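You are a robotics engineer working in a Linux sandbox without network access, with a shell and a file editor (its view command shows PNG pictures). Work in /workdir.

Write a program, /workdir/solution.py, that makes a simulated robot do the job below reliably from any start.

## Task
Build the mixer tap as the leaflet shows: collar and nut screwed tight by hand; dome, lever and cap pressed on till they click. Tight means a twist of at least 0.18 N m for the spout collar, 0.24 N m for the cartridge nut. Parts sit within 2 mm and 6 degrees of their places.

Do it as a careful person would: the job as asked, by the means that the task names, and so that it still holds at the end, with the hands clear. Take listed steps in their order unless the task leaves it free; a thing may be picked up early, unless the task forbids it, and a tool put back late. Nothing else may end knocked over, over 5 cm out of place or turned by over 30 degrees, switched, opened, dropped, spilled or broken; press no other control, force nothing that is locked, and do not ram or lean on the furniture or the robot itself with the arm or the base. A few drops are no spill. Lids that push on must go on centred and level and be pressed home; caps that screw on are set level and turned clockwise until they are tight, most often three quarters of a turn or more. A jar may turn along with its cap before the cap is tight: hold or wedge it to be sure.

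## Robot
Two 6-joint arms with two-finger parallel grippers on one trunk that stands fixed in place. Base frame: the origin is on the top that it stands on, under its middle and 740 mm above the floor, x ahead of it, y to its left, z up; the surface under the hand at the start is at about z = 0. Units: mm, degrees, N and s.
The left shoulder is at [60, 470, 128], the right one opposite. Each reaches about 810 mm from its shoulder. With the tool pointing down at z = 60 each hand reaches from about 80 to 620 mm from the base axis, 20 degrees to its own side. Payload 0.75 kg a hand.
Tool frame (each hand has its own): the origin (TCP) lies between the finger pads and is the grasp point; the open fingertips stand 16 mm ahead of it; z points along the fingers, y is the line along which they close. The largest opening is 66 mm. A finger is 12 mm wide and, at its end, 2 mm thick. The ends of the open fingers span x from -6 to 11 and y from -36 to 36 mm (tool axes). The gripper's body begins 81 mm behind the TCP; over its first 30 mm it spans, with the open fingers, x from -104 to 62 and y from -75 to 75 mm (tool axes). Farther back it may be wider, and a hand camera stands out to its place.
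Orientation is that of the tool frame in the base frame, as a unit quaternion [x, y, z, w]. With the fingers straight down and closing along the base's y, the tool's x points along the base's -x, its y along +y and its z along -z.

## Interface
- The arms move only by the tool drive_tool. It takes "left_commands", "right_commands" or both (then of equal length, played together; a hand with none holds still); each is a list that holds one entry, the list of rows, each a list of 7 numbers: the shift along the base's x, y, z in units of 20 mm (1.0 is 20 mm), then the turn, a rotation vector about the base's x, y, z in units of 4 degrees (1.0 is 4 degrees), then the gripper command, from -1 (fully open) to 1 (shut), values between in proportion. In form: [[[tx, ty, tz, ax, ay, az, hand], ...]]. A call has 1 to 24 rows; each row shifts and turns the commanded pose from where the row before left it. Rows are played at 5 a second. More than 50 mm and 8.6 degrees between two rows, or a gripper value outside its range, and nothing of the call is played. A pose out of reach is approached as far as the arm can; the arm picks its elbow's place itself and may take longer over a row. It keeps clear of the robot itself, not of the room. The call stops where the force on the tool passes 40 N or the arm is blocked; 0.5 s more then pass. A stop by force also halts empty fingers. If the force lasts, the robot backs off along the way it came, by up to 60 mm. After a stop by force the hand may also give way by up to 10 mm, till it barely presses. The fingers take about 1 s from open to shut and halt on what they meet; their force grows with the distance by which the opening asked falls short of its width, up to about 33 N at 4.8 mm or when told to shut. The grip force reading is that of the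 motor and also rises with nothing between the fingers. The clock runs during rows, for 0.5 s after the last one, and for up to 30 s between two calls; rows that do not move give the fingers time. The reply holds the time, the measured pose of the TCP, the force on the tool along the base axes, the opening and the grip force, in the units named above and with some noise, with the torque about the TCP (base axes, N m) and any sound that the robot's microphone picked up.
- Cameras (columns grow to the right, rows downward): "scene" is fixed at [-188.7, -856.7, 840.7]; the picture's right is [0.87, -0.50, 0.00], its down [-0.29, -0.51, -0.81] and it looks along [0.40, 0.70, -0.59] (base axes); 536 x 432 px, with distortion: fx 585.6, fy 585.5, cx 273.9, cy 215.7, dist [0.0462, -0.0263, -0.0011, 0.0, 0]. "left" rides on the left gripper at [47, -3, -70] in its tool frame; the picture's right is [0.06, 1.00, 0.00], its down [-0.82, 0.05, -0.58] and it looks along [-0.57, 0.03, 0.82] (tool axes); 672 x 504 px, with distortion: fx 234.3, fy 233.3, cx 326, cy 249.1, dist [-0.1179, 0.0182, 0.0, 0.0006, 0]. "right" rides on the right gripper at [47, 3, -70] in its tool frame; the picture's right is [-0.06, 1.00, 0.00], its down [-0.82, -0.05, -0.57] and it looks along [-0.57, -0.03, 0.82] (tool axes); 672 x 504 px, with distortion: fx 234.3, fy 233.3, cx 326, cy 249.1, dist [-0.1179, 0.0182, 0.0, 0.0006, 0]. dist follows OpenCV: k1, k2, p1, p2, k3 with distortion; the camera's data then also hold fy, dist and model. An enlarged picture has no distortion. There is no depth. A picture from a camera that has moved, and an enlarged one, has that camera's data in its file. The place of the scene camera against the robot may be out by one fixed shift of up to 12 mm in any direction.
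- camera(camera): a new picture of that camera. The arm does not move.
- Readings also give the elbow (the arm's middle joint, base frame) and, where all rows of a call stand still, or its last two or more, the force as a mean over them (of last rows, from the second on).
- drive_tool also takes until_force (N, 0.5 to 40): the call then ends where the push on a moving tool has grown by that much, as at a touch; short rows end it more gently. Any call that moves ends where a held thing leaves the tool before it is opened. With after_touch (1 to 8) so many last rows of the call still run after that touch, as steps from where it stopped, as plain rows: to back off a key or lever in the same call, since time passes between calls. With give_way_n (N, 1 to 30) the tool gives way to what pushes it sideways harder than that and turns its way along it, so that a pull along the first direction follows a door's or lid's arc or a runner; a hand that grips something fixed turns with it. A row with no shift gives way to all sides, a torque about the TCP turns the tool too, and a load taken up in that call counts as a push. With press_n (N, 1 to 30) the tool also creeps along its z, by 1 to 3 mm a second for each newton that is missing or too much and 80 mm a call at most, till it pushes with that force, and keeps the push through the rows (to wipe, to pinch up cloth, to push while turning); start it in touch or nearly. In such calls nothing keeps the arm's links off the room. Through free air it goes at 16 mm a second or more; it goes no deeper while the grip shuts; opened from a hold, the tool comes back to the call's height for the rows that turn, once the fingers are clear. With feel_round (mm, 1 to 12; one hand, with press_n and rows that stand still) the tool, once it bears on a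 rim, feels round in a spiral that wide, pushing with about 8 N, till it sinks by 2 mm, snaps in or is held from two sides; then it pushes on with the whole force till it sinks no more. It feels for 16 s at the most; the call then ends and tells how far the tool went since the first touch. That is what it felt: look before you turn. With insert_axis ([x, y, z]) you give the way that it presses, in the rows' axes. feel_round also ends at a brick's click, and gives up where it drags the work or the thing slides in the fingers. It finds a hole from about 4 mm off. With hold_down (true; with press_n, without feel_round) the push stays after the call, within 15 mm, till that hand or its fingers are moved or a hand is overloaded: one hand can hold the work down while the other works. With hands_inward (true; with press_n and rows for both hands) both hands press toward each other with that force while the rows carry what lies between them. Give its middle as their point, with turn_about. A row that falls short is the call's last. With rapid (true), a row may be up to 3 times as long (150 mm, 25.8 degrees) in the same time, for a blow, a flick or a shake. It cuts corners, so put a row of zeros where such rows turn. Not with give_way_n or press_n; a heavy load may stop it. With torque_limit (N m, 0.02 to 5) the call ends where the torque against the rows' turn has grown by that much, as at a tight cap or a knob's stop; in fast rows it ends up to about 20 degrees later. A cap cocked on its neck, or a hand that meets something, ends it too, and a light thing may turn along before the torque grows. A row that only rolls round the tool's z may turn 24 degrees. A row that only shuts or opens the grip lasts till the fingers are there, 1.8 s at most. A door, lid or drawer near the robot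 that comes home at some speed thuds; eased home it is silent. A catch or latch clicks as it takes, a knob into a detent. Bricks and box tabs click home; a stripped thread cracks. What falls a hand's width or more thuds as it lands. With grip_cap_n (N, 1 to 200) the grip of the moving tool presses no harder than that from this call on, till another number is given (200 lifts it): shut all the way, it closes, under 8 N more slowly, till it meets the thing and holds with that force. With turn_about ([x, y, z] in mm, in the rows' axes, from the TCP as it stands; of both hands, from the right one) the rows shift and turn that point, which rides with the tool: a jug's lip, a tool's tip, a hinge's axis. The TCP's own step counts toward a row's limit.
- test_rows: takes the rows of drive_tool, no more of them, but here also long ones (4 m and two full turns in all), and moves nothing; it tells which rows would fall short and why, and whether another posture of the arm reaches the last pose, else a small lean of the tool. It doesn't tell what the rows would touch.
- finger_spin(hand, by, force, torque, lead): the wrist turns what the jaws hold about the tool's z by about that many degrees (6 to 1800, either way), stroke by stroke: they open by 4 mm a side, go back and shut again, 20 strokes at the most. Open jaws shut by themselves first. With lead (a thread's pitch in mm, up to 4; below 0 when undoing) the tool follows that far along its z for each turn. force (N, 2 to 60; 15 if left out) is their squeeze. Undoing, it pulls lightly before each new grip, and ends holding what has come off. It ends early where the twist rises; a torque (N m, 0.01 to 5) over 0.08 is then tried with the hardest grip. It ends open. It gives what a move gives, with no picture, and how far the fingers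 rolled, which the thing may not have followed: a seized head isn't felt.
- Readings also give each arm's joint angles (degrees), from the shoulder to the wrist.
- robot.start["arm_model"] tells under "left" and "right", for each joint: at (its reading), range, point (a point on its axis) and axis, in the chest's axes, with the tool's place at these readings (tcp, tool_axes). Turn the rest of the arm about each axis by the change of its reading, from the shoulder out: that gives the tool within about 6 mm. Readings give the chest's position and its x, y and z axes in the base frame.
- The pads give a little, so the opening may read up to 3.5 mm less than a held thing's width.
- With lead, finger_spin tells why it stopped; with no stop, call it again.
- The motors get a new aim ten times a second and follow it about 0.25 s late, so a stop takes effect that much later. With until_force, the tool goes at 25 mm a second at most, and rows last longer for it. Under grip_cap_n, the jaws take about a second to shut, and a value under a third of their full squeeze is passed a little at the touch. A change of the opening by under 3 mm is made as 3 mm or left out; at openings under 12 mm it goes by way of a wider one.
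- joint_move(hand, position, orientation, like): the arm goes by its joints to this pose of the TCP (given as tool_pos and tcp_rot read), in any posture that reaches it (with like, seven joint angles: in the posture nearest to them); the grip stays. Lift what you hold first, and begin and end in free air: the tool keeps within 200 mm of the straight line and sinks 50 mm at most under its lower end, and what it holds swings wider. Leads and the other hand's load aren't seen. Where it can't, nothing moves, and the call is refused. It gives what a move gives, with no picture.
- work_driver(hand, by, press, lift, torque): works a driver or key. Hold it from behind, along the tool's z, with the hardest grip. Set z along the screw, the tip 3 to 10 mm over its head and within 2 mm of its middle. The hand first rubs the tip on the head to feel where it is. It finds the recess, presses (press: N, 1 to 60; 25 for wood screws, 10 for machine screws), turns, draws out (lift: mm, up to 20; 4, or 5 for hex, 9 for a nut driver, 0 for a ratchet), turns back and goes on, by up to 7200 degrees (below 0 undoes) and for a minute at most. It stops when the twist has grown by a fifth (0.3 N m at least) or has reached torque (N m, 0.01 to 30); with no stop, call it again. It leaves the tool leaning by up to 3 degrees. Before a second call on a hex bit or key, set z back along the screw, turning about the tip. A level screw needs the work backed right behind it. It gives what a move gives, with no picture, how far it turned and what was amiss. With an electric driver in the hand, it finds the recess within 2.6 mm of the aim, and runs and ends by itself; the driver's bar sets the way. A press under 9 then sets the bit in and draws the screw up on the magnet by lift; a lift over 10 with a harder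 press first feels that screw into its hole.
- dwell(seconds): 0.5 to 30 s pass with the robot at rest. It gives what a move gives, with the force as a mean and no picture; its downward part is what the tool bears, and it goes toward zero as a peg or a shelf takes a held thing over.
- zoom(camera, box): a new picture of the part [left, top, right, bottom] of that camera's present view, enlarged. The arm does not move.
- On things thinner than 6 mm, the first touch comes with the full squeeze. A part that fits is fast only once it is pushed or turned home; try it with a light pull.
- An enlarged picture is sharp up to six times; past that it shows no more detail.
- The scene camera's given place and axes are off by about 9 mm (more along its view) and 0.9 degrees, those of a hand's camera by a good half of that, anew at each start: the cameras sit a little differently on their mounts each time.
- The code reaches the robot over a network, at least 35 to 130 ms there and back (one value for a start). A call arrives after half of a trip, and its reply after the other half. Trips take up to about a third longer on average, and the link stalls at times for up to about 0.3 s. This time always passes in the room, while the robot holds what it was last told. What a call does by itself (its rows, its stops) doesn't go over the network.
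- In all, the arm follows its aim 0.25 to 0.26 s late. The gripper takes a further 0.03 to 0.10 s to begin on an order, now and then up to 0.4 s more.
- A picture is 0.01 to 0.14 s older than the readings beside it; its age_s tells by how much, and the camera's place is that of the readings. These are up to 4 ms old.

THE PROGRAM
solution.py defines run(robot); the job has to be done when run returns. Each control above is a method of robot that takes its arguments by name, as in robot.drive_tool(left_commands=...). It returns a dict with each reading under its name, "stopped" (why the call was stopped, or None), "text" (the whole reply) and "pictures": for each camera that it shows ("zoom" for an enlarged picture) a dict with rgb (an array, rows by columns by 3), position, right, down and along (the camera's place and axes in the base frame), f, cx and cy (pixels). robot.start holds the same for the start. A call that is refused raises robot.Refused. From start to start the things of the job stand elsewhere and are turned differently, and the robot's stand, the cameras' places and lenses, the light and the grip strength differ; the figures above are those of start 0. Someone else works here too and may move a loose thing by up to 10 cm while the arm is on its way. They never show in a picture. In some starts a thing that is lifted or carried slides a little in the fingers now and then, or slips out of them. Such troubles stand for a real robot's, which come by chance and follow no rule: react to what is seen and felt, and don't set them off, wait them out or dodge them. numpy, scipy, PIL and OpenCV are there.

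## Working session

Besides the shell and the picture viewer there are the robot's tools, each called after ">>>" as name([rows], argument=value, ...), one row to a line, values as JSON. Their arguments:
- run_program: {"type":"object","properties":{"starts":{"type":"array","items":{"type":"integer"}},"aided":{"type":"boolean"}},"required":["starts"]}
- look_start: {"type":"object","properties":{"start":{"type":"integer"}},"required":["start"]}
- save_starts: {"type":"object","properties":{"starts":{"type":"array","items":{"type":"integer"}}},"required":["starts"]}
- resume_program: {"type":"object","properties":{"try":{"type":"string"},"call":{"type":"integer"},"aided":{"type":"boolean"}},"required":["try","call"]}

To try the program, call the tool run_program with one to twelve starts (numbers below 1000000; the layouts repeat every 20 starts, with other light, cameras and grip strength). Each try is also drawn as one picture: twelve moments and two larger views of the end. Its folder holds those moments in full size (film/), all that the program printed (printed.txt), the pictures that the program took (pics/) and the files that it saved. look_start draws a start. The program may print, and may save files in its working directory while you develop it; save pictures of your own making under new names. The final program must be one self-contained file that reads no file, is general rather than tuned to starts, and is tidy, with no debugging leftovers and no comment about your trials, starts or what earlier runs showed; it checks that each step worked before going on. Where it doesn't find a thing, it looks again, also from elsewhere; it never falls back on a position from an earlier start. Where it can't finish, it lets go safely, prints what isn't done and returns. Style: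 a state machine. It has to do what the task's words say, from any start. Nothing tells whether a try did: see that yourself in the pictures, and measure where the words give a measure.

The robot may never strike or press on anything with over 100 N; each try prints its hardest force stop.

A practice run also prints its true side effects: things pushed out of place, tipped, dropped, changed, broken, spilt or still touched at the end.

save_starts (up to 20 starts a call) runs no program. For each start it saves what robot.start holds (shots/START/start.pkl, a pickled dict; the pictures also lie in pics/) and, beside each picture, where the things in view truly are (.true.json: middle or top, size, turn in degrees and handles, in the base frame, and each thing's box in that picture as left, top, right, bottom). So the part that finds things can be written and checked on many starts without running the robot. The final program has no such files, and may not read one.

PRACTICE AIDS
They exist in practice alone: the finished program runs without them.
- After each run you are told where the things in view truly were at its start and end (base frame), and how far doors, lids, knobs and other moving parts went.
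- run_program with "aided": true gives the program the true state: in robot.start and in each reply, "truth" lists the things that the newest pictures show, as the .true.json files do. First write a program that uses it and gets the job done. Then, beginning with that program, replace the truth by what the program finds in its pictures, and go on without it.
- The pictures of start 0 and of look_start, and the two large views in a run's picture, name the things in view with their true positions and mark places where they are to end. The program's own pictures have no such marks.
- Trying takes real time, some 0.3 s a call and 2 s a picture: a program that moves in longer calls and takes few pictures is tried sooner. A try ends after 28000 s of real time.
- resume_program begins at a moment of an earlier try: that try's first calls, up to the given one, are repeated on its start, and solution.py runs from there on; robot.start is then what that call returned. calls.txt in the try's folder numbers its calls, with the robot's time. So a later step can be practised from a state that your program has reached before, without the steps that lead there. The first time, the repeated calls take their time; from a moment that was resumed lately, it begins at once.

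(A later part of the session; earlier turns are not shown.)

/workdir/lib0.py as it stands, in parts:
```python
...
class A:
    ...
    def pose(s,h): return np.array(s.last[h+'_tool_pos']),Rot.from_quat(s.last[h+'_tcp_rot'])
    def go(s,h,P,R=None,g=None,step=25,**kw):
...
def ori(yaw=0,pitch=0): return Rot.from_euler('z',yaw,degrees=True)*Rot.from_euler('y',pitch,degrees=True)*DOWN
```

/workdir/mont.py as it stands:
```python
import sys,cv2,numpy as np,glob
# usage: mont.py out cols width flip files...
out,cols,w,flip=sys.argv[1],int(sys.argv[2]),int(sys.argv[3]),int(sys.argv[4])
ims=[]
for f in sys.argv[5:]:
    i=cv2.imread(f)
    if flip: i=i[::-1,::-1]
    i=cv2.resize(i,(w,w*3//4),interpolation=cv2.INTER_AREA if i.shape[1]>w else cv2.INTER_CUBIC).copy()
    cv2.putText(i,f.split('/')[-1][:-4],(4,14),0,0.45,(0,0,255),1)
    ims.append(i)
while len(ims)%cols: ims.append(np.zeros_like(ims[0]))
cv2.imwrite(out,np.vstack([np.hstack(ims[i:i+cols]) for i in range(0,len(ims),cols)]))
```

View /workdir/v/a.png

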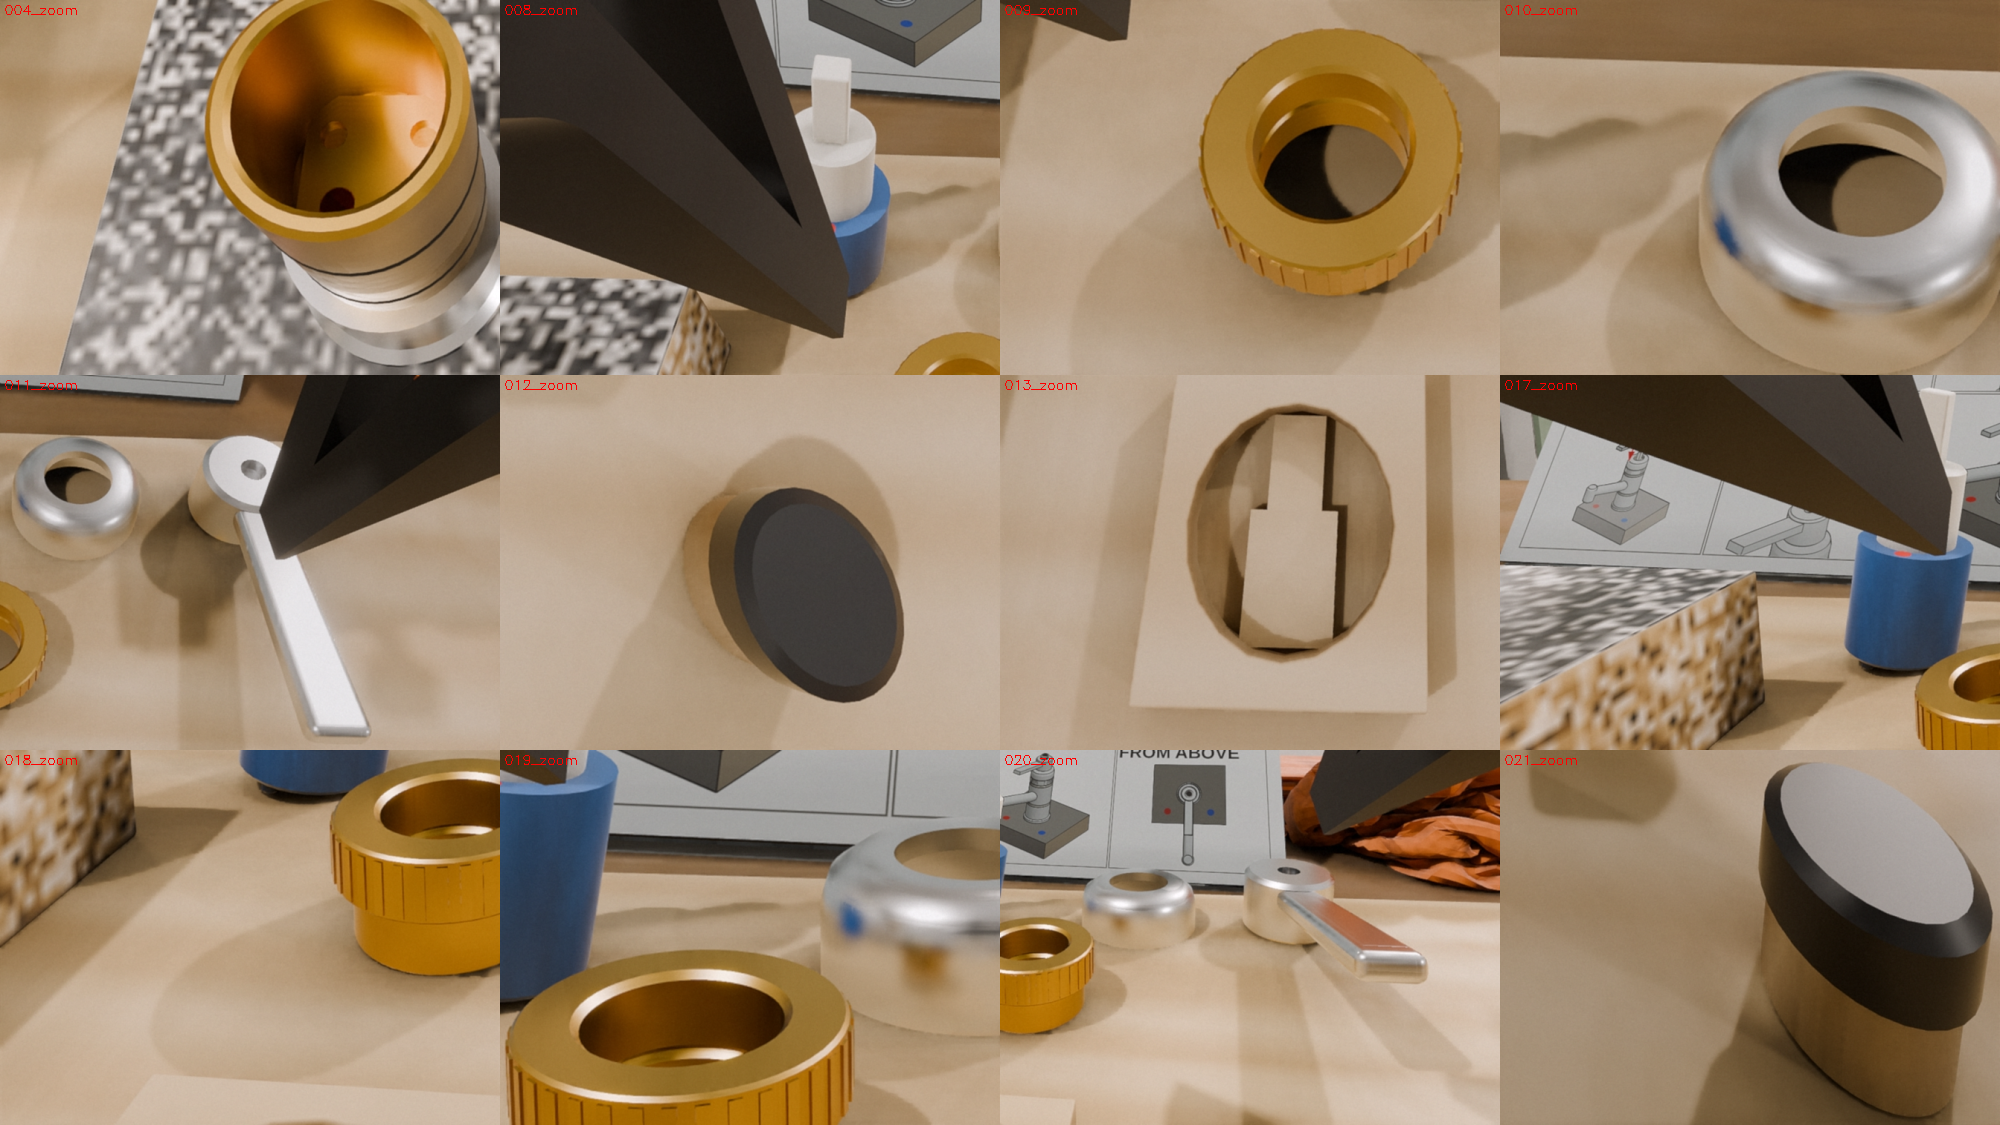

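View /workdir/v/b.png

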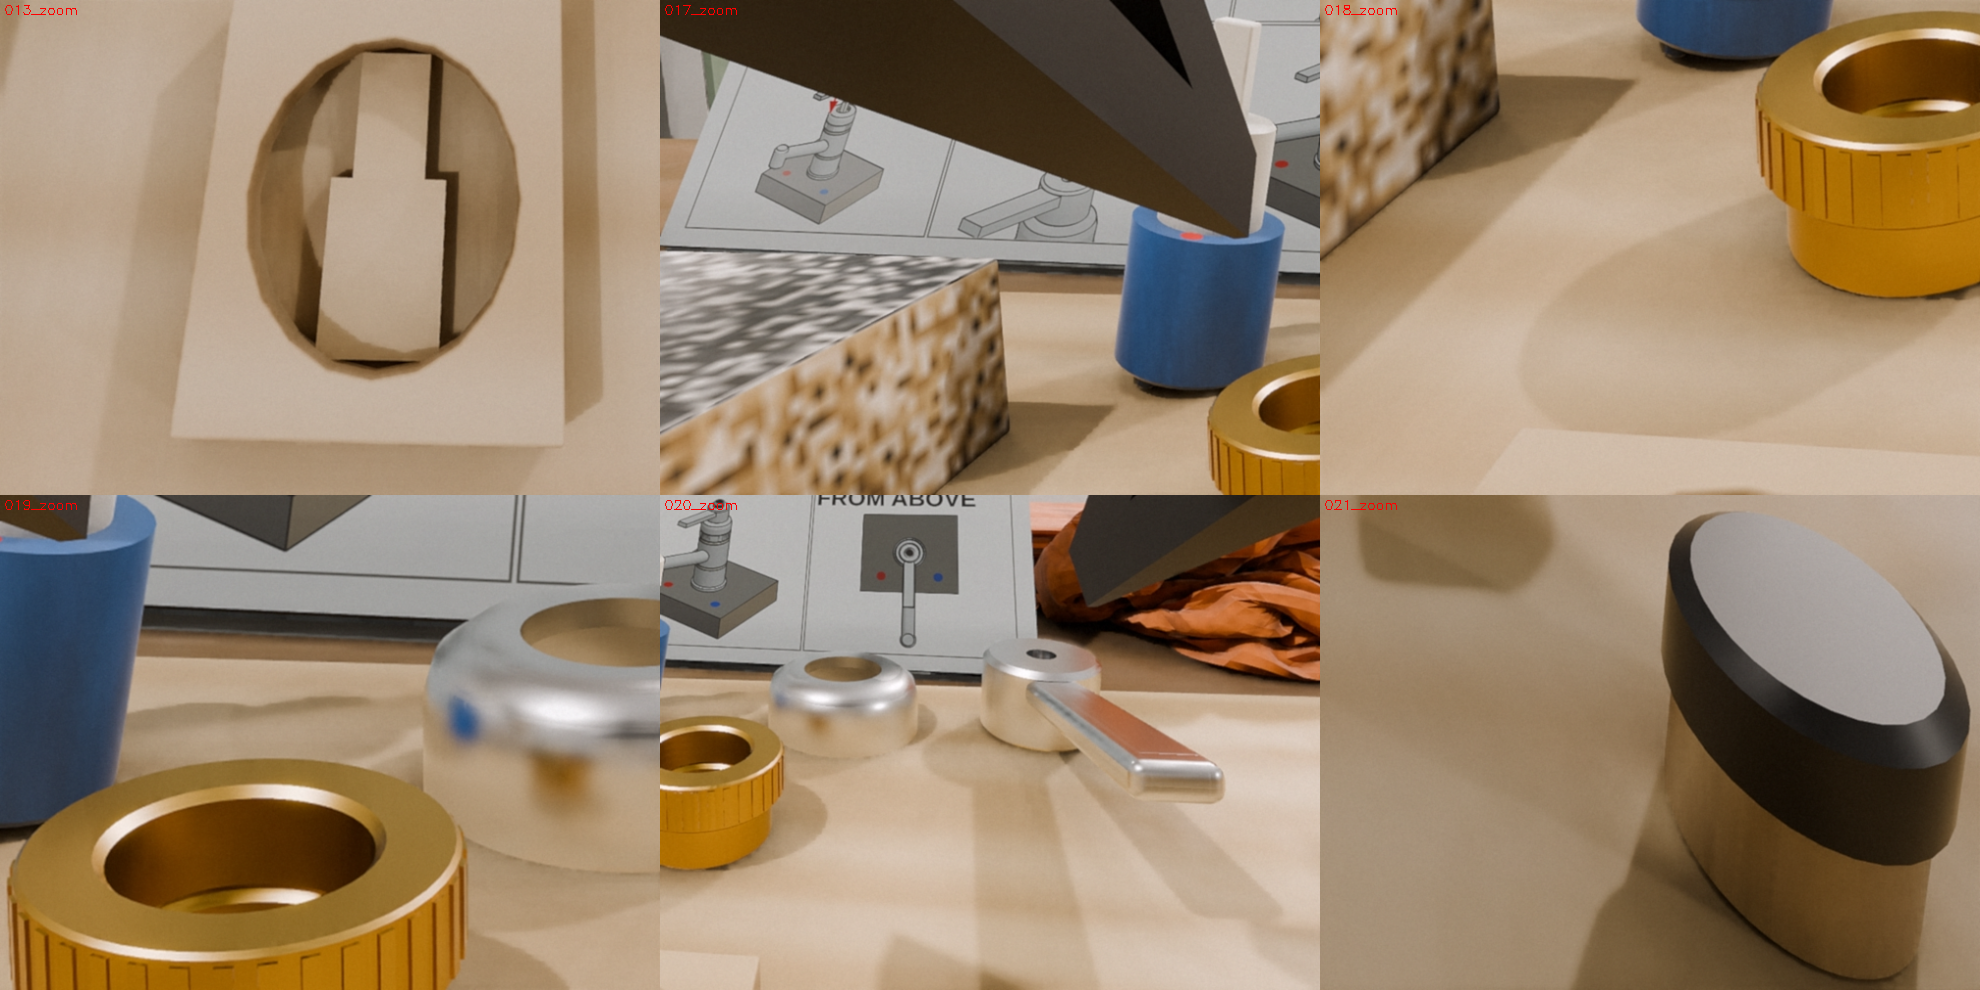

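```bash
cd /workdir
cat >> lib0.py <<'EOF'
import pickle
class Rec:
    def __init__(s,robot):
        s._r=robot; s.start=robot.start; s.Refused=robot.Refused; s.log=[('start',{},s._lite(robot.start))]
    def _lite(s,r):
        r=dict(r); r['pictures']={k:{a:b for a,b in p.items() if a!='rgb'} for k,p in r.get('pictures',{}).items()}; return r
    def __getattr__(s,n):
        def f(**kw):
            r=getattr(s._r,n)(**kw); s.log.append((n,kw,s._lite(r))); return r
        return f
    def dump(s): pickle.dump(s.log,open('log.pkl','wb'))
EOF
cat lib0.py > solution.py; cat >> solution.py <<'EOF'
def run(robot):
    robot=Rec(robot)
    try: main(robot)
    finally: robot.dump()
def main(robot):
    a=A(robot)
    by=[t for t in robot.start['truth'] if t['name']=='tap body'][0]['centre'][1]
    rng=np.random.default_rng(1)
    for h,o,sg in (('right','left',-1),('left','right',1)):
        a.go(o,[300,-sg*330,250],ori())
        P=[(370,0,250,0,0),(420,0,250,0,0),(330,0,220,0,0),(370,0,200,30,0),(370,0,200,-30,0),(370,0,200,60,0),(370,0,200,-60,0),(370,0,200,0,0),
           (370,0,220,0,20),(370,0,220,0,-20),(370,130,220,0,0),(370,130,150,0,0),(280,130,150,0,0),(280,150,80,-30,0),(280,180,130,-60,0),(340,200,130,-90,0),(450,200,160,-90,0),(520,130,170,-90,0),(500,100,200,-60,0),(450,130,200,0,0),(250,0,200,0,0),(220,0,120,0,-20),(250,50,250,0,0),(370,0,250,0,0)]
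        for x,y,z,yaw,pit in P:
            a.go(h,[x,by+sg*y,z],ori(sg*yaw,pit))
            robot.camera(camera=h)
            p,r=a.pose(h); print(h,np.round(p-[x,by+sg*y,z],1),np.round((r*ori(sg*yaw,pit).inv()).as_rotvec(degrees=True),1),a.last[h+'_contact_force'],a.last['stopped'])
EOF
```

```text
(no output)
```

>>> run_program(starts=[0,1,3], aided=true)

```text
start 0: the program ran to its end; ended at 70 s after 98 calls; force stops 0; side effects: none; picture: runs/005_start0/film.png
truly, at the start (base frame, mm): slide ring middle [470.0, 255.0, 27.0], turned 180.0 degrees; tap spout middle [416.0, 155.0, 52.0], turned -90.0 degrees; slide ring middle [380.0, 255.0, 27.0], turned 180.0 degrees; tap cartridge middle [479.0, -133.0, 54.0], turned 5.0 degrees; spout collar middle [261.0, 224.0, 19.0], turned 115.0 degrees; cartridge nut middle [420.0, -175.0, 23.0], turned -90.0 degrees; dome cover middle [488.0, -208.0, 22.0], turned -101.0 degrees; tap lever middle [447.0, -275.0, 32.0], turned -90.0 degrees; lever cap middle [330.0, -265.0, 26.0], turned -90.0 degrees; tap body middle [370.0, -15.0, 87.0], turned -90.0 degrees; tap parts board middle [370.0, -15.0, 31.0], turned -90.0 degrees; mixer tap leaflet middle [672.0, -90.0, 133.0], turned -93.0 degrees
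truly, at the end (base frame, mm): slide ring middle [470.0, 255.0, 27.0], turned 180.0 degrees; tap spout middle [416.0, 155.0, 52.0], turned -90.0 degrees; slide ring middle [380.0, 255.0, 27.0], turned 180.0 degrees; tap cartridge middle [479.0, -133.0, 54.0], turned 5.0 degrees; spout collar middle [261.0, 224.0, 19.0], turned 115.0 degrees; cartridge nut middle [420.0, -175.0, 23.0], turned -90.0 degrees; dome cover middle [488.0, -208.0, 22.0], turned -101.0 degrees; tap lever middle [447.0, -275.0, 32.0], turned -90.0 degrees; lever cap middle [330.0, -265.0, 26.0], turned -90.0 degrees; tap body middle [370.0, -15.0, 87.0], turned -90.0 degrees; tap parts board middle [370.0, -15.0, 31.0], turned -90.0 degrees; mixer tap leaflet middle [672.0, -90.0, 133.0], turned -93.0 degrees; orange t-shirt middle [672.0, -434.0, 44.0], its own corners (two of the hem, then the upper outer ends) [[680.0, -527.0, 3.0], [654.0, -423.0, 2.0], [801.0, -514.0, 12.0], [613.0, -502.0, 1.0]], the middle of its top edge [704.0, -323.0, 5.0], 12% lying open
7, 1.7, 1.6] None
right [-0.2 -0.1 -2.5] [-0.2  0.   0.3] [1.5, 3.1, 0.7] None
right [-1.7 -0.2  8.2] [ 1.  -0.3  0. ] [0.0, 1.8, 1.3] None
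right [-0.8 -1.2 -8.9] [-0.6  1.3 -0.4] [-0.3, 0.7, -2.0] None
right [-0.6  0.5  6.5] [1.1 0.3 0.4] [-1.9, -2.1, -0.7] None
right [-2.1  0.5 -0.2] [ 0.3 -0.   0.2] [-3.4, -2.2, -1.9] None
right [-2.  -7.3  3.2] [ 0.6 -0.8  0. ] [-0.9, -0.3, 1.5] None
right [ 14.6 -36.6 -33.1] [-0.2  0.4 27.7] [-1.7, -0.2, -0.1] None
right [  1.5   2.5 -11. ] [-2.5  1.1  0.3] [5.9, 6.0, 2.1] None
right [-1.7 -0.9 12. ] [ 0.8 -1.3  0.2] [-1.8, -5.3, -2.2] None
right [-0.9 -0.9 -6.4] [-0.9  0.7  0.1] [0.0, 5.0, -0.2] None
right [ 1.7  3.4 -1.9] [-0.1 -0.6 -0.7] [-0.3, -0.7, -1.2] None
right [-44.2 -18.    6.8] [ 1.  -0.5 -0.3] [-2.4, -2.7, -1.7] None
left [-12.8  65.6  -2.7] [ 0.2  0.  -0.2] [-1.2, 1.7, -0.8] None
left [-62.6  65.3  -1.5] [ 0.  -0.1 -0.2] [-0.3, -0.1, 0.8] None
left [24.  59.8 24.4] [ 0.1 -0.1 -0.3] [-1.2, 0.1, 0.4] None
left [-14.   57.3  30.9] [  0.8   0.7 -29.2] [2.9, -3.2, 0.6] None
left [-15.3  56.   37.7] [-0.1  0.  29.2] [-1.5, 3.2, 0.0] None
left [-15.5  54.6  35.7] [  0.1   0.1 -57.1] [-0.8, 2.1, 0.3] None
left [-15.5  52.1  33. ] [ 0.   0.  59.1] [0.0, 1.4, 0.1] None
left [-14.9  51.4  33. ] [-0.2 -0.1 -0.9] [0.0, 0.0, 0.2] None
left [-14.9  51.3  12.8] [ -0.4 -20.1  -0.9] [0.3, 0.2, 1.0] None
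left [-4.1  1.9  1.4] [-0.6  0.3 -0.7] [-0.9, 0.5, 0.7] None
left [ 34.4 -35.   -6.8] [3.4 1.5 0.9] [-2.0, 3.4, -4.7] None
left [ 33.5 -35.2  63.7] [3.3 1.5 0.8] [-1.2, 1.8, -2.3] stopped in row 4 (left hand): the arm was blocked; the commanded pose is now the measured one
left [123.5 -35.2  63.7] [3.3 1.5 0.8] [-1.1, 0.8, -0.9] None
left [123.5 -55.1 133.7] [ 3.6  0.6 30.8] [-1.3, 1.0, -0.6] None
left [123.4 -85.1  83.6] [ 3.8 -0.4 60.8] [-0.1, 1.1, -0.6] None
left [  63.4 -105.1   83.6] [ 3.8 -1.4 90.8] [-0.3, 0.5, -1.5] None
left [ -46.6 -105.1   53.6] [ 4.  -1.4 90.8] [-1.3, 0.6, -0.9] None
left [-87.8 -26.8  22.6] [ 3.6 -0.2 68.5] [-2.5, 1.0, -3.7] None
left [-66.1   3.7  -5.4] [ 3.   0.6 36.8] [-1.7, 2.3, -2.8] None
left [ 1.4 -1.3 10.9] [ 1.1  0.6 -1.1] [2.6, -2.5, 2.9] None
left [169.2 103.8  12.4] [ 2.3  1.4 -0.3] [2.3, -2.6, 2.4] stopped in row 10 (left hand): the arm was blocked; the commanded pose is now the measured one
left [199.2 103.8  92.5] [ 2.2 21.4  0. ] [1.7, -1.8, 2.0] None
left [161.5  48.7 -39.6] [ 2.7  1.9 -0.5] [-1.2, 1.5, -2.3] None
left [ 38.4  94.1 -41.6] [ 3.2  2.3 -0.3] [0.3, 1.1, -3.2] None

start 1: the program ran to its end; ended at 76 s after 98 calls; force stops 0; side effects: none; picture: runs/005_start1/film.png
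truly, at the start (base frame, mm): slide ring middle [470.0, 255.0, 27.0], turned 180.0 degrees; tap spout middle [416.0, 155.0, 52.0], turned -90.0 degrees; slide ring middle [380.0, 255.0, 27.0], turned 180.0 degrees; tap cartridge middle [495.0, -1.0, 54.0], turned -107.0 degrees; spout collar middle [275.0, 241.0, 19.0], turned 136.0 degrees; cartridge nut middle [513.0, -136.0, 23.0], turned -76.0 degrees; dome cover middle [520.0, -211.0, 22.0], turned 83.0 degrees; tap lever middle [447.0, -275.0, 32.0], turned -90.0 degrees; lever cap middle [330.0, -265.0, 26.0], turned -90.0 degrees; tap body middle [370.0, -15.0, 87.0], turned -90.0 degrees; tap parts board middle [370.0, -15.0, 31.0], turned -90.0 degrees; mixer tap leaflet middle [684.0, 42.0, 133.0], turned -86.0 degrees
truly, at the end (base frame, mm): slide ring middle [470.0, 255.0, 27.0], turned 180.0 degrees; tap spout middle [416.0, 155.0, 52.0], turned -90.0 degrees; slide ring middle [380.0, 255.0, 27.0], turned 180.0 degrees; tap cartridge middle [495.0, -1.0, 54.0], turned -107.0 degrees; spout collar middle [275.0, 241.0, 19.0], turned 136.0 degrees; cartridge nut middle [513.0, -136.0, 23.0], turned -76.0 degrees; dome cover middle [520.0, -211.0, 22.0], turned 83.0 degrees; tap lever middle [447.0, -275.0, 32.0], turned -90.0 degrees; lever cap middle [330.0, -265.0, 26.0], turned -90.0 degrees; tap body middle [370.0, -15.0, 87.0], turned -90.0 degrees; tap parts board middle [370.0, -15.0, 31.0], turned -90.0 degrees; mixer tap leaflet middle [684.0, 42.0, 133.0], turned -86.0 degrees; orange t-shirt middle [672.0, -434.0, 44.0], its own corners (two of the hem, then the upper outer ends) [[680.0, -527.0, 3.0], [654.0, -423.0, 2.0], [801.0, -514.0, 12.0], [613.0, -502.0, 1.0]], the middle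 of its top edge [704.0, -323.0, 5.0], 12% lying open
.2 -29.2] [  0.2 -19.2   6.2] [2.2, 3.1, -0.4] None
right [-1.  -2.3 -4.7] [-0.7  0.5  0.6] [0.9, 1.1, -1.9] None
right [ 4.4  1.3 13.1] [ 1.1 -0.7 -1.1] [2.8, 2.9, 0.9] None
right [-3.5 -3.2  2.7] [ 0.3 -0.2 -0.5] [1.7, 2.7, 0.1] None
right [ 1.3  0.8 -1.4] [-0.5  0.2  0.6] [2.2, 4.1, 0.0] None
right [-3.3 -0.9  6.3] [ 1.1  0.4 -0.3] [1.0, 0.7, 1.2] None
right [-1.8 -0.2 -6.5] [-0.6  1.2  0.2] [0.0, 0.2, -2.3] None
right [0.9 0.8 6.5] [ 1.3  0.2 -0.2] [-2.8, -2.6, -1.1] None
right [-1.   0.6 -1.9] [ 0.2 -0.   0.4] [-3.1, -1.7, -1.0] None
right [-2.5 -8.7  1.8] [ 0.2 -0.4  0. ] [-1.2, -0.9, 0.1] None
right [ 14.9 -37.2 -31.4] [-0.   0.3 27.6] [-2.1, -0.9, 0.5] None
right [ 0.7  4.6 -7.8] [-2.4  1.  -0.2] [5.7, 4.9, 2.2] None
right [-5.2  1.   9.1] [ 0.  -1.1  0.2] [-0.6, -2.2, -0.6] None
right [ 1.4 -3.1 -6.1] [-0.5  0.3 -0.1] [1.1, 5.1, -0.9] None
right [3.  1.1 2.3] [ 0.5 -0.3 -0.6] [-0.8, -2.4, -2.5] None
right [-46.3 -17.8   3.7] [ 0.1  0.  -0.3] [-1.1, -1.6, -1.2] None
left [-12.8  62.5  -4.7] [-0.2 -0.2 -0.2] [-0.9, 2.2, -0.6] None
left [-62.7  62.4  -4.5] [-0.2 -0.3 -0.2] [-1.3, 2.4, -0.2] None
left [25.1 59.2 23. ] [ 0.  -0.3  0.1] [-1.2, 1.5, -0.8] None
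left [-14.3  56.8  38.2] [  0.2  -0.3 -28.1] [1.3, -0.1, 0.7] None
left [-14.4  55.6  37.1] [ 0.2 -0.3 30.9] [-0.3, 0.8, 0.8] None
left [-13.6  52.4  31.8] [  0.3  -0.3 -55.8] [0.8, -0.1, 0.8] None
left [-13.4  49.4  25.5] [ 0.2 -0.4 57.7] [-0.1, 1.1, -0.5] None
left [-13.4  49.3  25.5] [ 0.2 -0.3 -2.4] [0.0, 1.5, 0.1] None
left [-13.3  49.3   5.6] [ -0.2 -20.3  -2.4] [0.3, 0.8, 0.4] None
left [-10.3  25.1   3.3] [ 0.2 10.4 -2.1] [0.0, 1.6, 0.8] None
left [ 4.7 -0.2 -8.9] [0.9 0.1 0.7] [3.6, -4.3, 1.0] None
left [-1.5  3.3  0.8] [0.2 0.3 0.2] [3.9, -3.6, 1.1] None
left [-2.1 -0.5 -0.2] [-0.3 -0.3 -0.3] [3.3, -4.1, 1.2] None
left [-0.1  0.  12.1] [-1.5  0.3  0.2] [0.7, -0.2, 1.0] None
left [-0.4 -1.1 -9.4] [ 0.2  0.8 -0. ] [2.3, -3.3, -1.0] None
left [-3.1  2.5  4.9] [-0.6  0.1 -0.1] [-2.8, 2.2, -1.2] None
left [ 3.  -2.  -1.6] [-0.4  0.4 -0. ] [-4.3, 2.9, -1.6] None
left [-17.9  18.1  -3.4] [-0.   0.2 -0.3] [-1.0, 1.8, 0.4] None
left [  1.4  47.9 -32.9] [  0.    0.3 -29.8] [-1.7, 0.8, 0.1] None
left [  0.6  -0.9 -13.9] [2.6 1.4 0. ] [3.1, -1.9, -0.4] None
left [-1.2  1.4 15.2] [-0.9 -1.4 -0.5] [-2.3, 7.5, -2.3] None
left [ -1.7   0.1 -10.4] [1.4 0.4 0.1] [1.1, -6.3, 0.0] None
left [1.  0.  9.9] [-0.8 -0.7  1. ] [-1.6, 3.5, -1.7] None
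left [-77.1  31.2  10.4] [-0.9 -0.6  0.9] [-1.4, 1.9, -0.7] None

start 3: the program ran to its end; ended at 80 s after 98 calls; force stops 0; side effects: none; picture: runs/005_start3/film.png
truly, at the start (base frame, mm): slide ring middle [470.0, 205.0, 27.0], turned 180.0 degrees; tap spout middle [416.0, 105.0, 52.0], turned -90.0 degrees; slide ring middle [380.0, 205.0, 27.0], turned 180.0 degrees; tap cartridge middle [516.0, -16.0, 54.0], turned 54.0 degrees; spout collar middle [260.0, 177.0, 19.0], turned -70.0 degrees; cartridge nut middle [420.0, -225.0, 23.0], turned -90.0 degrees; dome cover middle [535.0, -211.0, 21.0], turned 164.0 degrees; tap lever middle [447.0, -325.0, 32.0], turned -90.0 degrees; lever cap middle [330.0, -315.0, 26.0], turned -90.0 degrees; tap body middle [370.0, -65.0, 87.0], turned -90.0 degrees; tap parts board middle [370.0, -65.0, 31.0], turned -90.0 degrees; mixer tap leaflet middle [680.0, -92.0, 133.0], turned -91.0 degrees
truly, at the end (base frame, mm): slide ring middle [470.0, 205.0, 27.0], turned 180.0 degrees; tap spout middle [416.0, 105.0, 52.0], turned -90.0 degrees; slide ring middle [380.0, 205.0, 27.0], turned 180.0 degrees; tap cartridge middle [516.0, -16.0, 54.0], turned 54.0 degrees; spout collar middle [260.0, 177.0, 19.0], turned -70.0 degrees; cartridge nut middle [420.0, -225.0, 23.0], turned -90.0 degrees; dome cover middle [535.0, -211.0, 21.0], turned 164.0 degrees; tap lever middle [447.0, -325.0, 32.0], turned -90.0 degrees; lever cap middle [330.0, -315.0, 26.0], turned -90.0 degrees; tap body middle [370.0, -65.0, 87.0], turned -90.0 degrees; tap parts board middle [370.0, -65.0, 31.0], turned -90.0 degrees
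. ] [-2.3, -3.3, -0.3] None
right [  1.6   0.8 -10.4] [-0.9  1.1  0.3] [2.7, 5.1, 1.9] None
right [ 1.  -0.2  4.3] [ 0.3 -0.8 -0.8] [2.9, 3.1, 0.7] None
right [-3.8 -2.6 12.2] [ 0.6 -0.5 -0.1] [0.1, -0.7, 0.3] None
right [ 1.8  0.  -5.8] [-0.3  0.6  0.5] [1.9, 2.9, 0.8] None
right [-0.2  0.7  8.4] [ 0.8 -0.  -0.1] [0.4, -0.1, 1.1] None
right [ -2.9  -0.6 -10.9] [-0.9  1.3 -0.3] [0.3, -0.3, -1.7] None
right [-0.6 -2.3  6. ] [1.5 0.1 0.2] [-2.1, -1.4, -0.9] None
right [-0.2  3.2 -2. ] [0.4 0.2 0.1] [-3.4, -2.1, -0.3] None
right [ 2.4 -1.5 -0.8] [-0.6  0.2  0. ] [-5.8, -3.4, -3.3] None
right [ 2.   0.7 -1. ] [-0.6 -0.2  0.3] [-4.2, -3.6, -2.3] None
right [ 2.6  1.1 -9.7] [-1.8  0.8 -0.2] [4.9, 3.4, 1.0] None
right [-4.2 -0.3  8.1] [-0.3 -1.1  0. ] [-0.9, -0.8, -1.1] None
right [-1.2 -1.4 -3.3] [-0.1  0.2  0.5] [1.5, 4.2, 0.4] None
right [1.1 1.8 0.2] [-0.2 -0.5 -0.7] [-0.6, -0.7, -2.2] None
right [0.2 0.9 6.7] [ 1.   0.1 -0.1] [-1.2, -2.5, -0.9] None
left [-16.  113.1   1.3] [-0.5 -0.3 -0.2] [-0.8, 1.6, -1.0] None
left [-66.3 113.7  -0.4] [-0.1 -0.2 -0.2] [-1.2, 2.7, 0.0] None
left [ 23.8 111.5  28. ] [-0.1 -0.3 -0.3] [-1.2, 2.1, 0.0] None
left [-16.2 110.4  45.6] [  0.1  -0.2 -29.2] [-0.5, 1.2, 0.7] None
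left [-17.1 109.6  45.4] [-0.1 -0.2 30.7] [-0.2, 1.1, 0.6] None
left [-17.5 107.8  42.6] [  0.2  -0.  -58.3] [-1.6, 0.6, 0.7] None
left [-15.4 104.2  29.3] [ 1.  -0.2 61.1] [1.8, -2.6, 0.8] None
left [-16.  103.7  30.7] [0.6 0.2 1. ] [-0.5, 0.1, -1.2] None
left [-15.7 103.3   9.4] [  0.9 -19.7   0.9] [2.1, -2.5, 0.9] None
left [-17.8 100.9  20. ] [-0.8 19.   0.4] [-1.5, 1.3, 0.0] None
left [ -0.3  -0.8 -13.2] [1.5 0.9 0.2] [4.5, -7.3, 2.0] None
left [-1.7  1.3  1.3] [ 0.  -0.1 -0.1] [4.1, -5.4, 0.8] None
left [-1.   0.1  4.2] [-0.1 -0.2 -0.2] [1.6, -4.1, 0.4] None
left [-1.8  1.7  3.8] [-0.6  0.8  0.3] [1.7, -3.0, 0.3] None
left [ 0.5 -1.2 -4.2] [-0.1  1.2 -0.3] [1.9, -3.4, -0.7] None
left [0.2 2.8 9.5] [-1.3  0.5 -0. ] [-2.0, 2.5, -1.2] None
left [-1.5 -2.4 -3. ] [-0.3  0.2 -0. ] [-3.1, 4.0, -0.8] None
left [-39.9  40.3 -11.3] [ 0.4  0.9 -0.2] [-1.8, 1.5, 0.2] None
left [-17.7  68.  -48.3] [  0.3   0.8 -29.7] [3.4, -1.8, -0.6] None
left [ 26.1  35.6 -29.8] [  0.2  -0.5 -78.3] [-0.9, 1.4, -0.3] None
left [ 92.1  68.4 -11.7] [  0.9  -0.1 -32.6] [-1.3, 2.1, -0.5] None
left [-4.3  2.  -2.4] [ 0.6 -0.  -0. ] [-1.5, 5.0, -0.3] None
left [ -1.   -8.9 -20.7] [-0.1 -3.6  0.9] [-1.5, 2.7, -0.6] None
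left [-120.9   40.7  -19.2] [-0.2 -3.4  0.7] [-0.3, 1.1, -0.4] None
```

```bash
cd /workdir; ls runs runs/005*
```

```text
runs:
002_start0
003_start0
004_start0
005_start0
005_start1
005_start3

runs/005_start0:
calls.txt
film
film.png
log.pkl
pics
printed.txt
solution.py

runs/005_start1:
calls.txt
film
film.png
log.pkl
pics
printed.txt
solution.py

runs/005_start3:
calls.txt
film
film.png
log.pkl
pics
printed.txt
solution.py
```

```bash
cd /workdir; head -12 runs/005_start0/printed.txt; python3 mont.py v/a.png 4 500 1 $(ls runs/005_start0/pics/*right.png | sed -n '2,25p' | awk 'NR%2==1')
```

```text
right [-11.1 -37.5  -1. ] [0.1 0.  0.1] [-1.8, -2.2, -1.5] None
right [-61.  -37.2  -1.6] [0.  0.1 0.1] [-2.5, -2.7, -0.2] None
right [-1.6  0.8 -8.1] [-0.6  0.1  0. ] [2.0, 4.2, 3.8] None
right [-25.1  -0.9  12.1] [ 0.1 -0.4 16.9] [-0.9, -1.9, -0.7] None
right [-19.7  -1.6   5.1] [ -0.2  -0.3 -32.5] [-2.2, -1.5, -0.3] None
right [-14.9  -2.6  -1.4] [-0.6  0.2 39.9] [-0.6, -1.2, -0.6] None
right [-11.6  -3.5  -5.5] [ -0.7   0.  -58.5] [0.1, 0.1, -1.7] None
right [-12.   -4.2   2.6] [ 0.1 -0.1  1.5] [-1.3, -2.2, -0.1] None
right [-11.2  -4.  -22.4] [  0.2 -19.3   1.2] [-1.5, -0.6, -0.6] None
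right [ 1.2 -1.2 -5.8] [-0.8  0.4  0.6] [4.5, 7.5, 2.9] None
right [1.5 0.3 7.2] [ 0.6 -0.3 -1.3] [3.7, 4.0, 0.7] None
right [-2.9 -3.2  5.7] [0.3 0.1 0.1] [2.7, 1.7, 1.6] None
```

View /workdir/v/a.png

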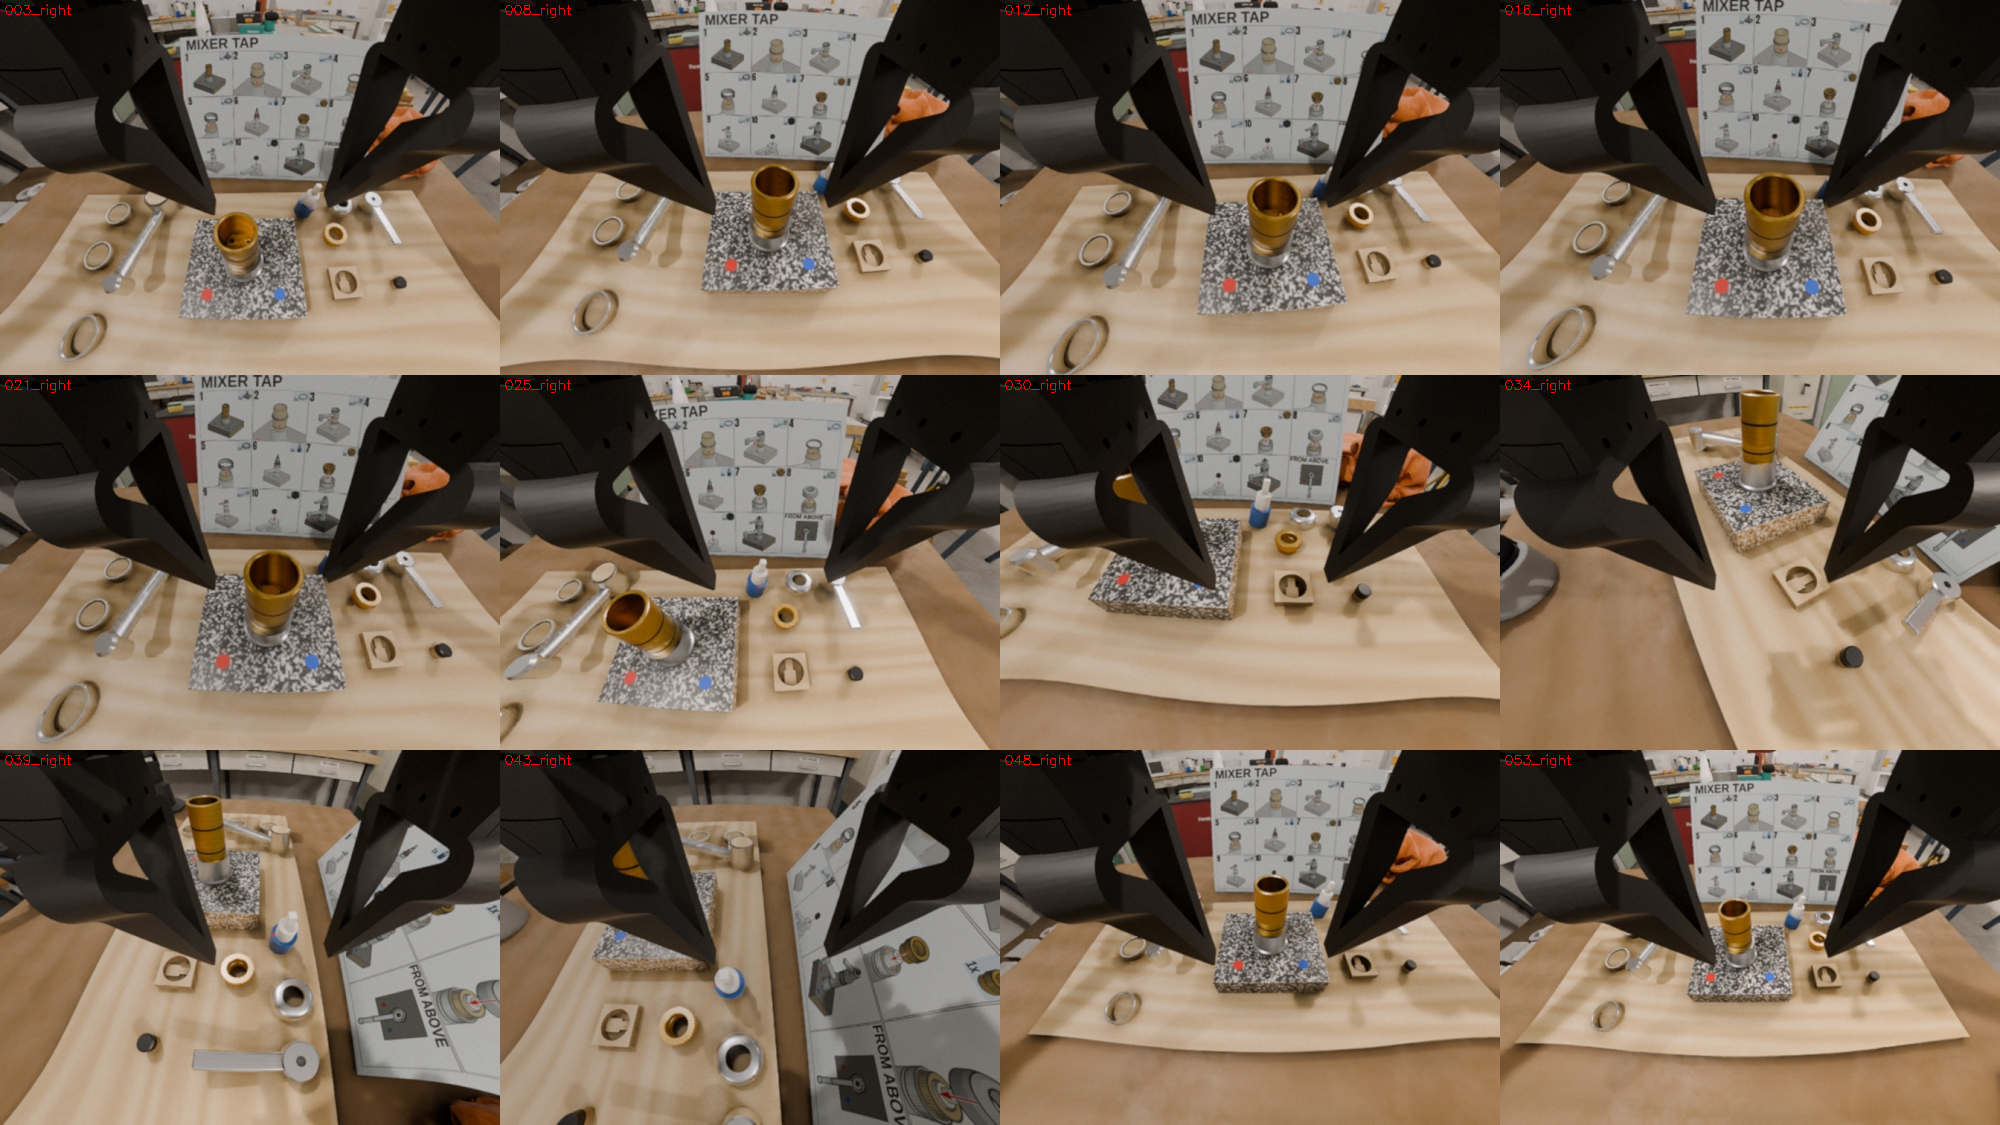

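```bash
cd /workdir; cat > geo.py <<'EOF'
import numpy as np, cv2, json, pickle, glob
from scipy.spatial.transform import Rotation as Rot
from scipy.optimize import least_squares
def ortho(M):
    u,s,vt=np.linalg.svd(M); return u@vt
class View:
    def __init__(s,p,rgb=None):
        s.rgb=p['rgb'] if rgb is None else rgb
        s.R=ortho(np.c_[p['right'],p['down'],p['along']]); s.t=np.array(p['position'],float)
        s.R0,s.t0=s.R.copy(),s.t.copy()
        s.f=np.array([p['f'],p.get('fy',p['f'])]); s.c=np.array([p['cx'],p['cy']]); s.dist=np.array(p.get('dist',[0]*5),float)
    def proj(s,X,R=None,t=None):
        R=s.R if R is None else R; t=s.t if t is None else t
        Y=(np.asarray(X,float)-t)@R
        z=np.maximum(Y[...,2],1e-3); x=Y[...,0]/z; y=Y[...,1]/z
        k1,k2,p1,p2,k3=s.dist; r2=x*x+y*y; g=1+r2*(k1+r2*(k2+r2*k3))
        return np.stack([x*g+2*p1*x*y+p2*(r2+2*x*x), y*g+p1*(r2+2*y*y)+2*p2*x*y],-1)*s.f+s.c
    def ray(s,uv):
        d=(np.asarray(uv,float)-s.c)/s.f; x,y=d[...,0].copy(),d[...,1].copy()
        k1,k2,p1,p2,k3=s.dist
        for _ in range(30):
            r2=x*x+y*y; g=1+r2*(k1+r2*(k2+r2*k3))
            x,y=(d[...,0]-2*p1*x*y-p2*(r2+2*x*x))/g,(d[...,1]-p1*(r2+2*y*y)-2*p2*x*y)/g
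        v=np.stack([x,y,np.ones_like(x)],-1)@s.R.T
        return v/np.linalg.norm(v,axis=-1,keepdims=True)
    def hit(s,uv,z):
        d=s.ray(uv); return s.t+d*((z-s.t[2])/d[...,2])[...,None]
    def sample(s,X,img=None):
        uv=s.proj(X).astype(np.float32)
        return cv2.remap(s.rgb if img is None else img,uv[...,0],uv[...,1],cv2.INTER_CUBIC)
def plane(x0,x1,y0,y1,z,res):
    x,y=np.meshgrid(np.arange(x0,x1+1e-6,res),np.arange(y0,y1+1e-6,res),indexing='ij')
    return np.stack([x,y,np.full_like(x,z)],-1)
def load(run):
    log=pickle.load(open(f'runs/{run}/log.pkl','rb')); out=[]; last=None
    for i,(n,kw,r) in enumerate(log):
        if 'left_tool_pos' in r: last=r
        for k,p in r['pictures'].items():
            v=View(p,cv2.imread(f'runs/{run}/pics/{i:03d}_{k}.png')[:,:,::-1].copy()); v.read=last; v.cam=kw.get('camera',k); v.kind=k; v.i=i; v.truth=r.get('truth'); out.append(v)
    return log,out
EOF
python3 -c "
from geo import *
log,V=load('005_start0')
v=[v for v in V if v.i==3][0]
im=v.sample(plane(260,480,-135,105,42,0.25))
cv2.imwrite('v/a.png',im[:,:,::-1])
"
```

```text
[ WARN:0@0.747] global loadsave.cpp:275 findDecoder imread_('runs/005_start0/pics/007_right.png'): can't open/read file: check file path/integrity
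Traceback (most recent call last):
  File "<string>", line 3, in <module>
    log,V=load('005_start0')
          ~~~~^^^^^^^^^^^^^^
  File "/workdir/geo.py", line 39, in load
    v=View(p,cv2.imread(f'runs/{run}/pics/{i:03d}_{k}.png')[:,:,::-1].copy()); v.read=last; v.cam=kw.get('camera',k); v.kind=k; v.i=i; v.truth=r.get('truth'); out.append(v)
             ~~~~~~~~~~~~~~~~~~~~~~~~~~~~~~~~~~~~~~~~~~~~~~^^^^^^^^^^
TypeError: 'NoneType' object is not subscriptable
```

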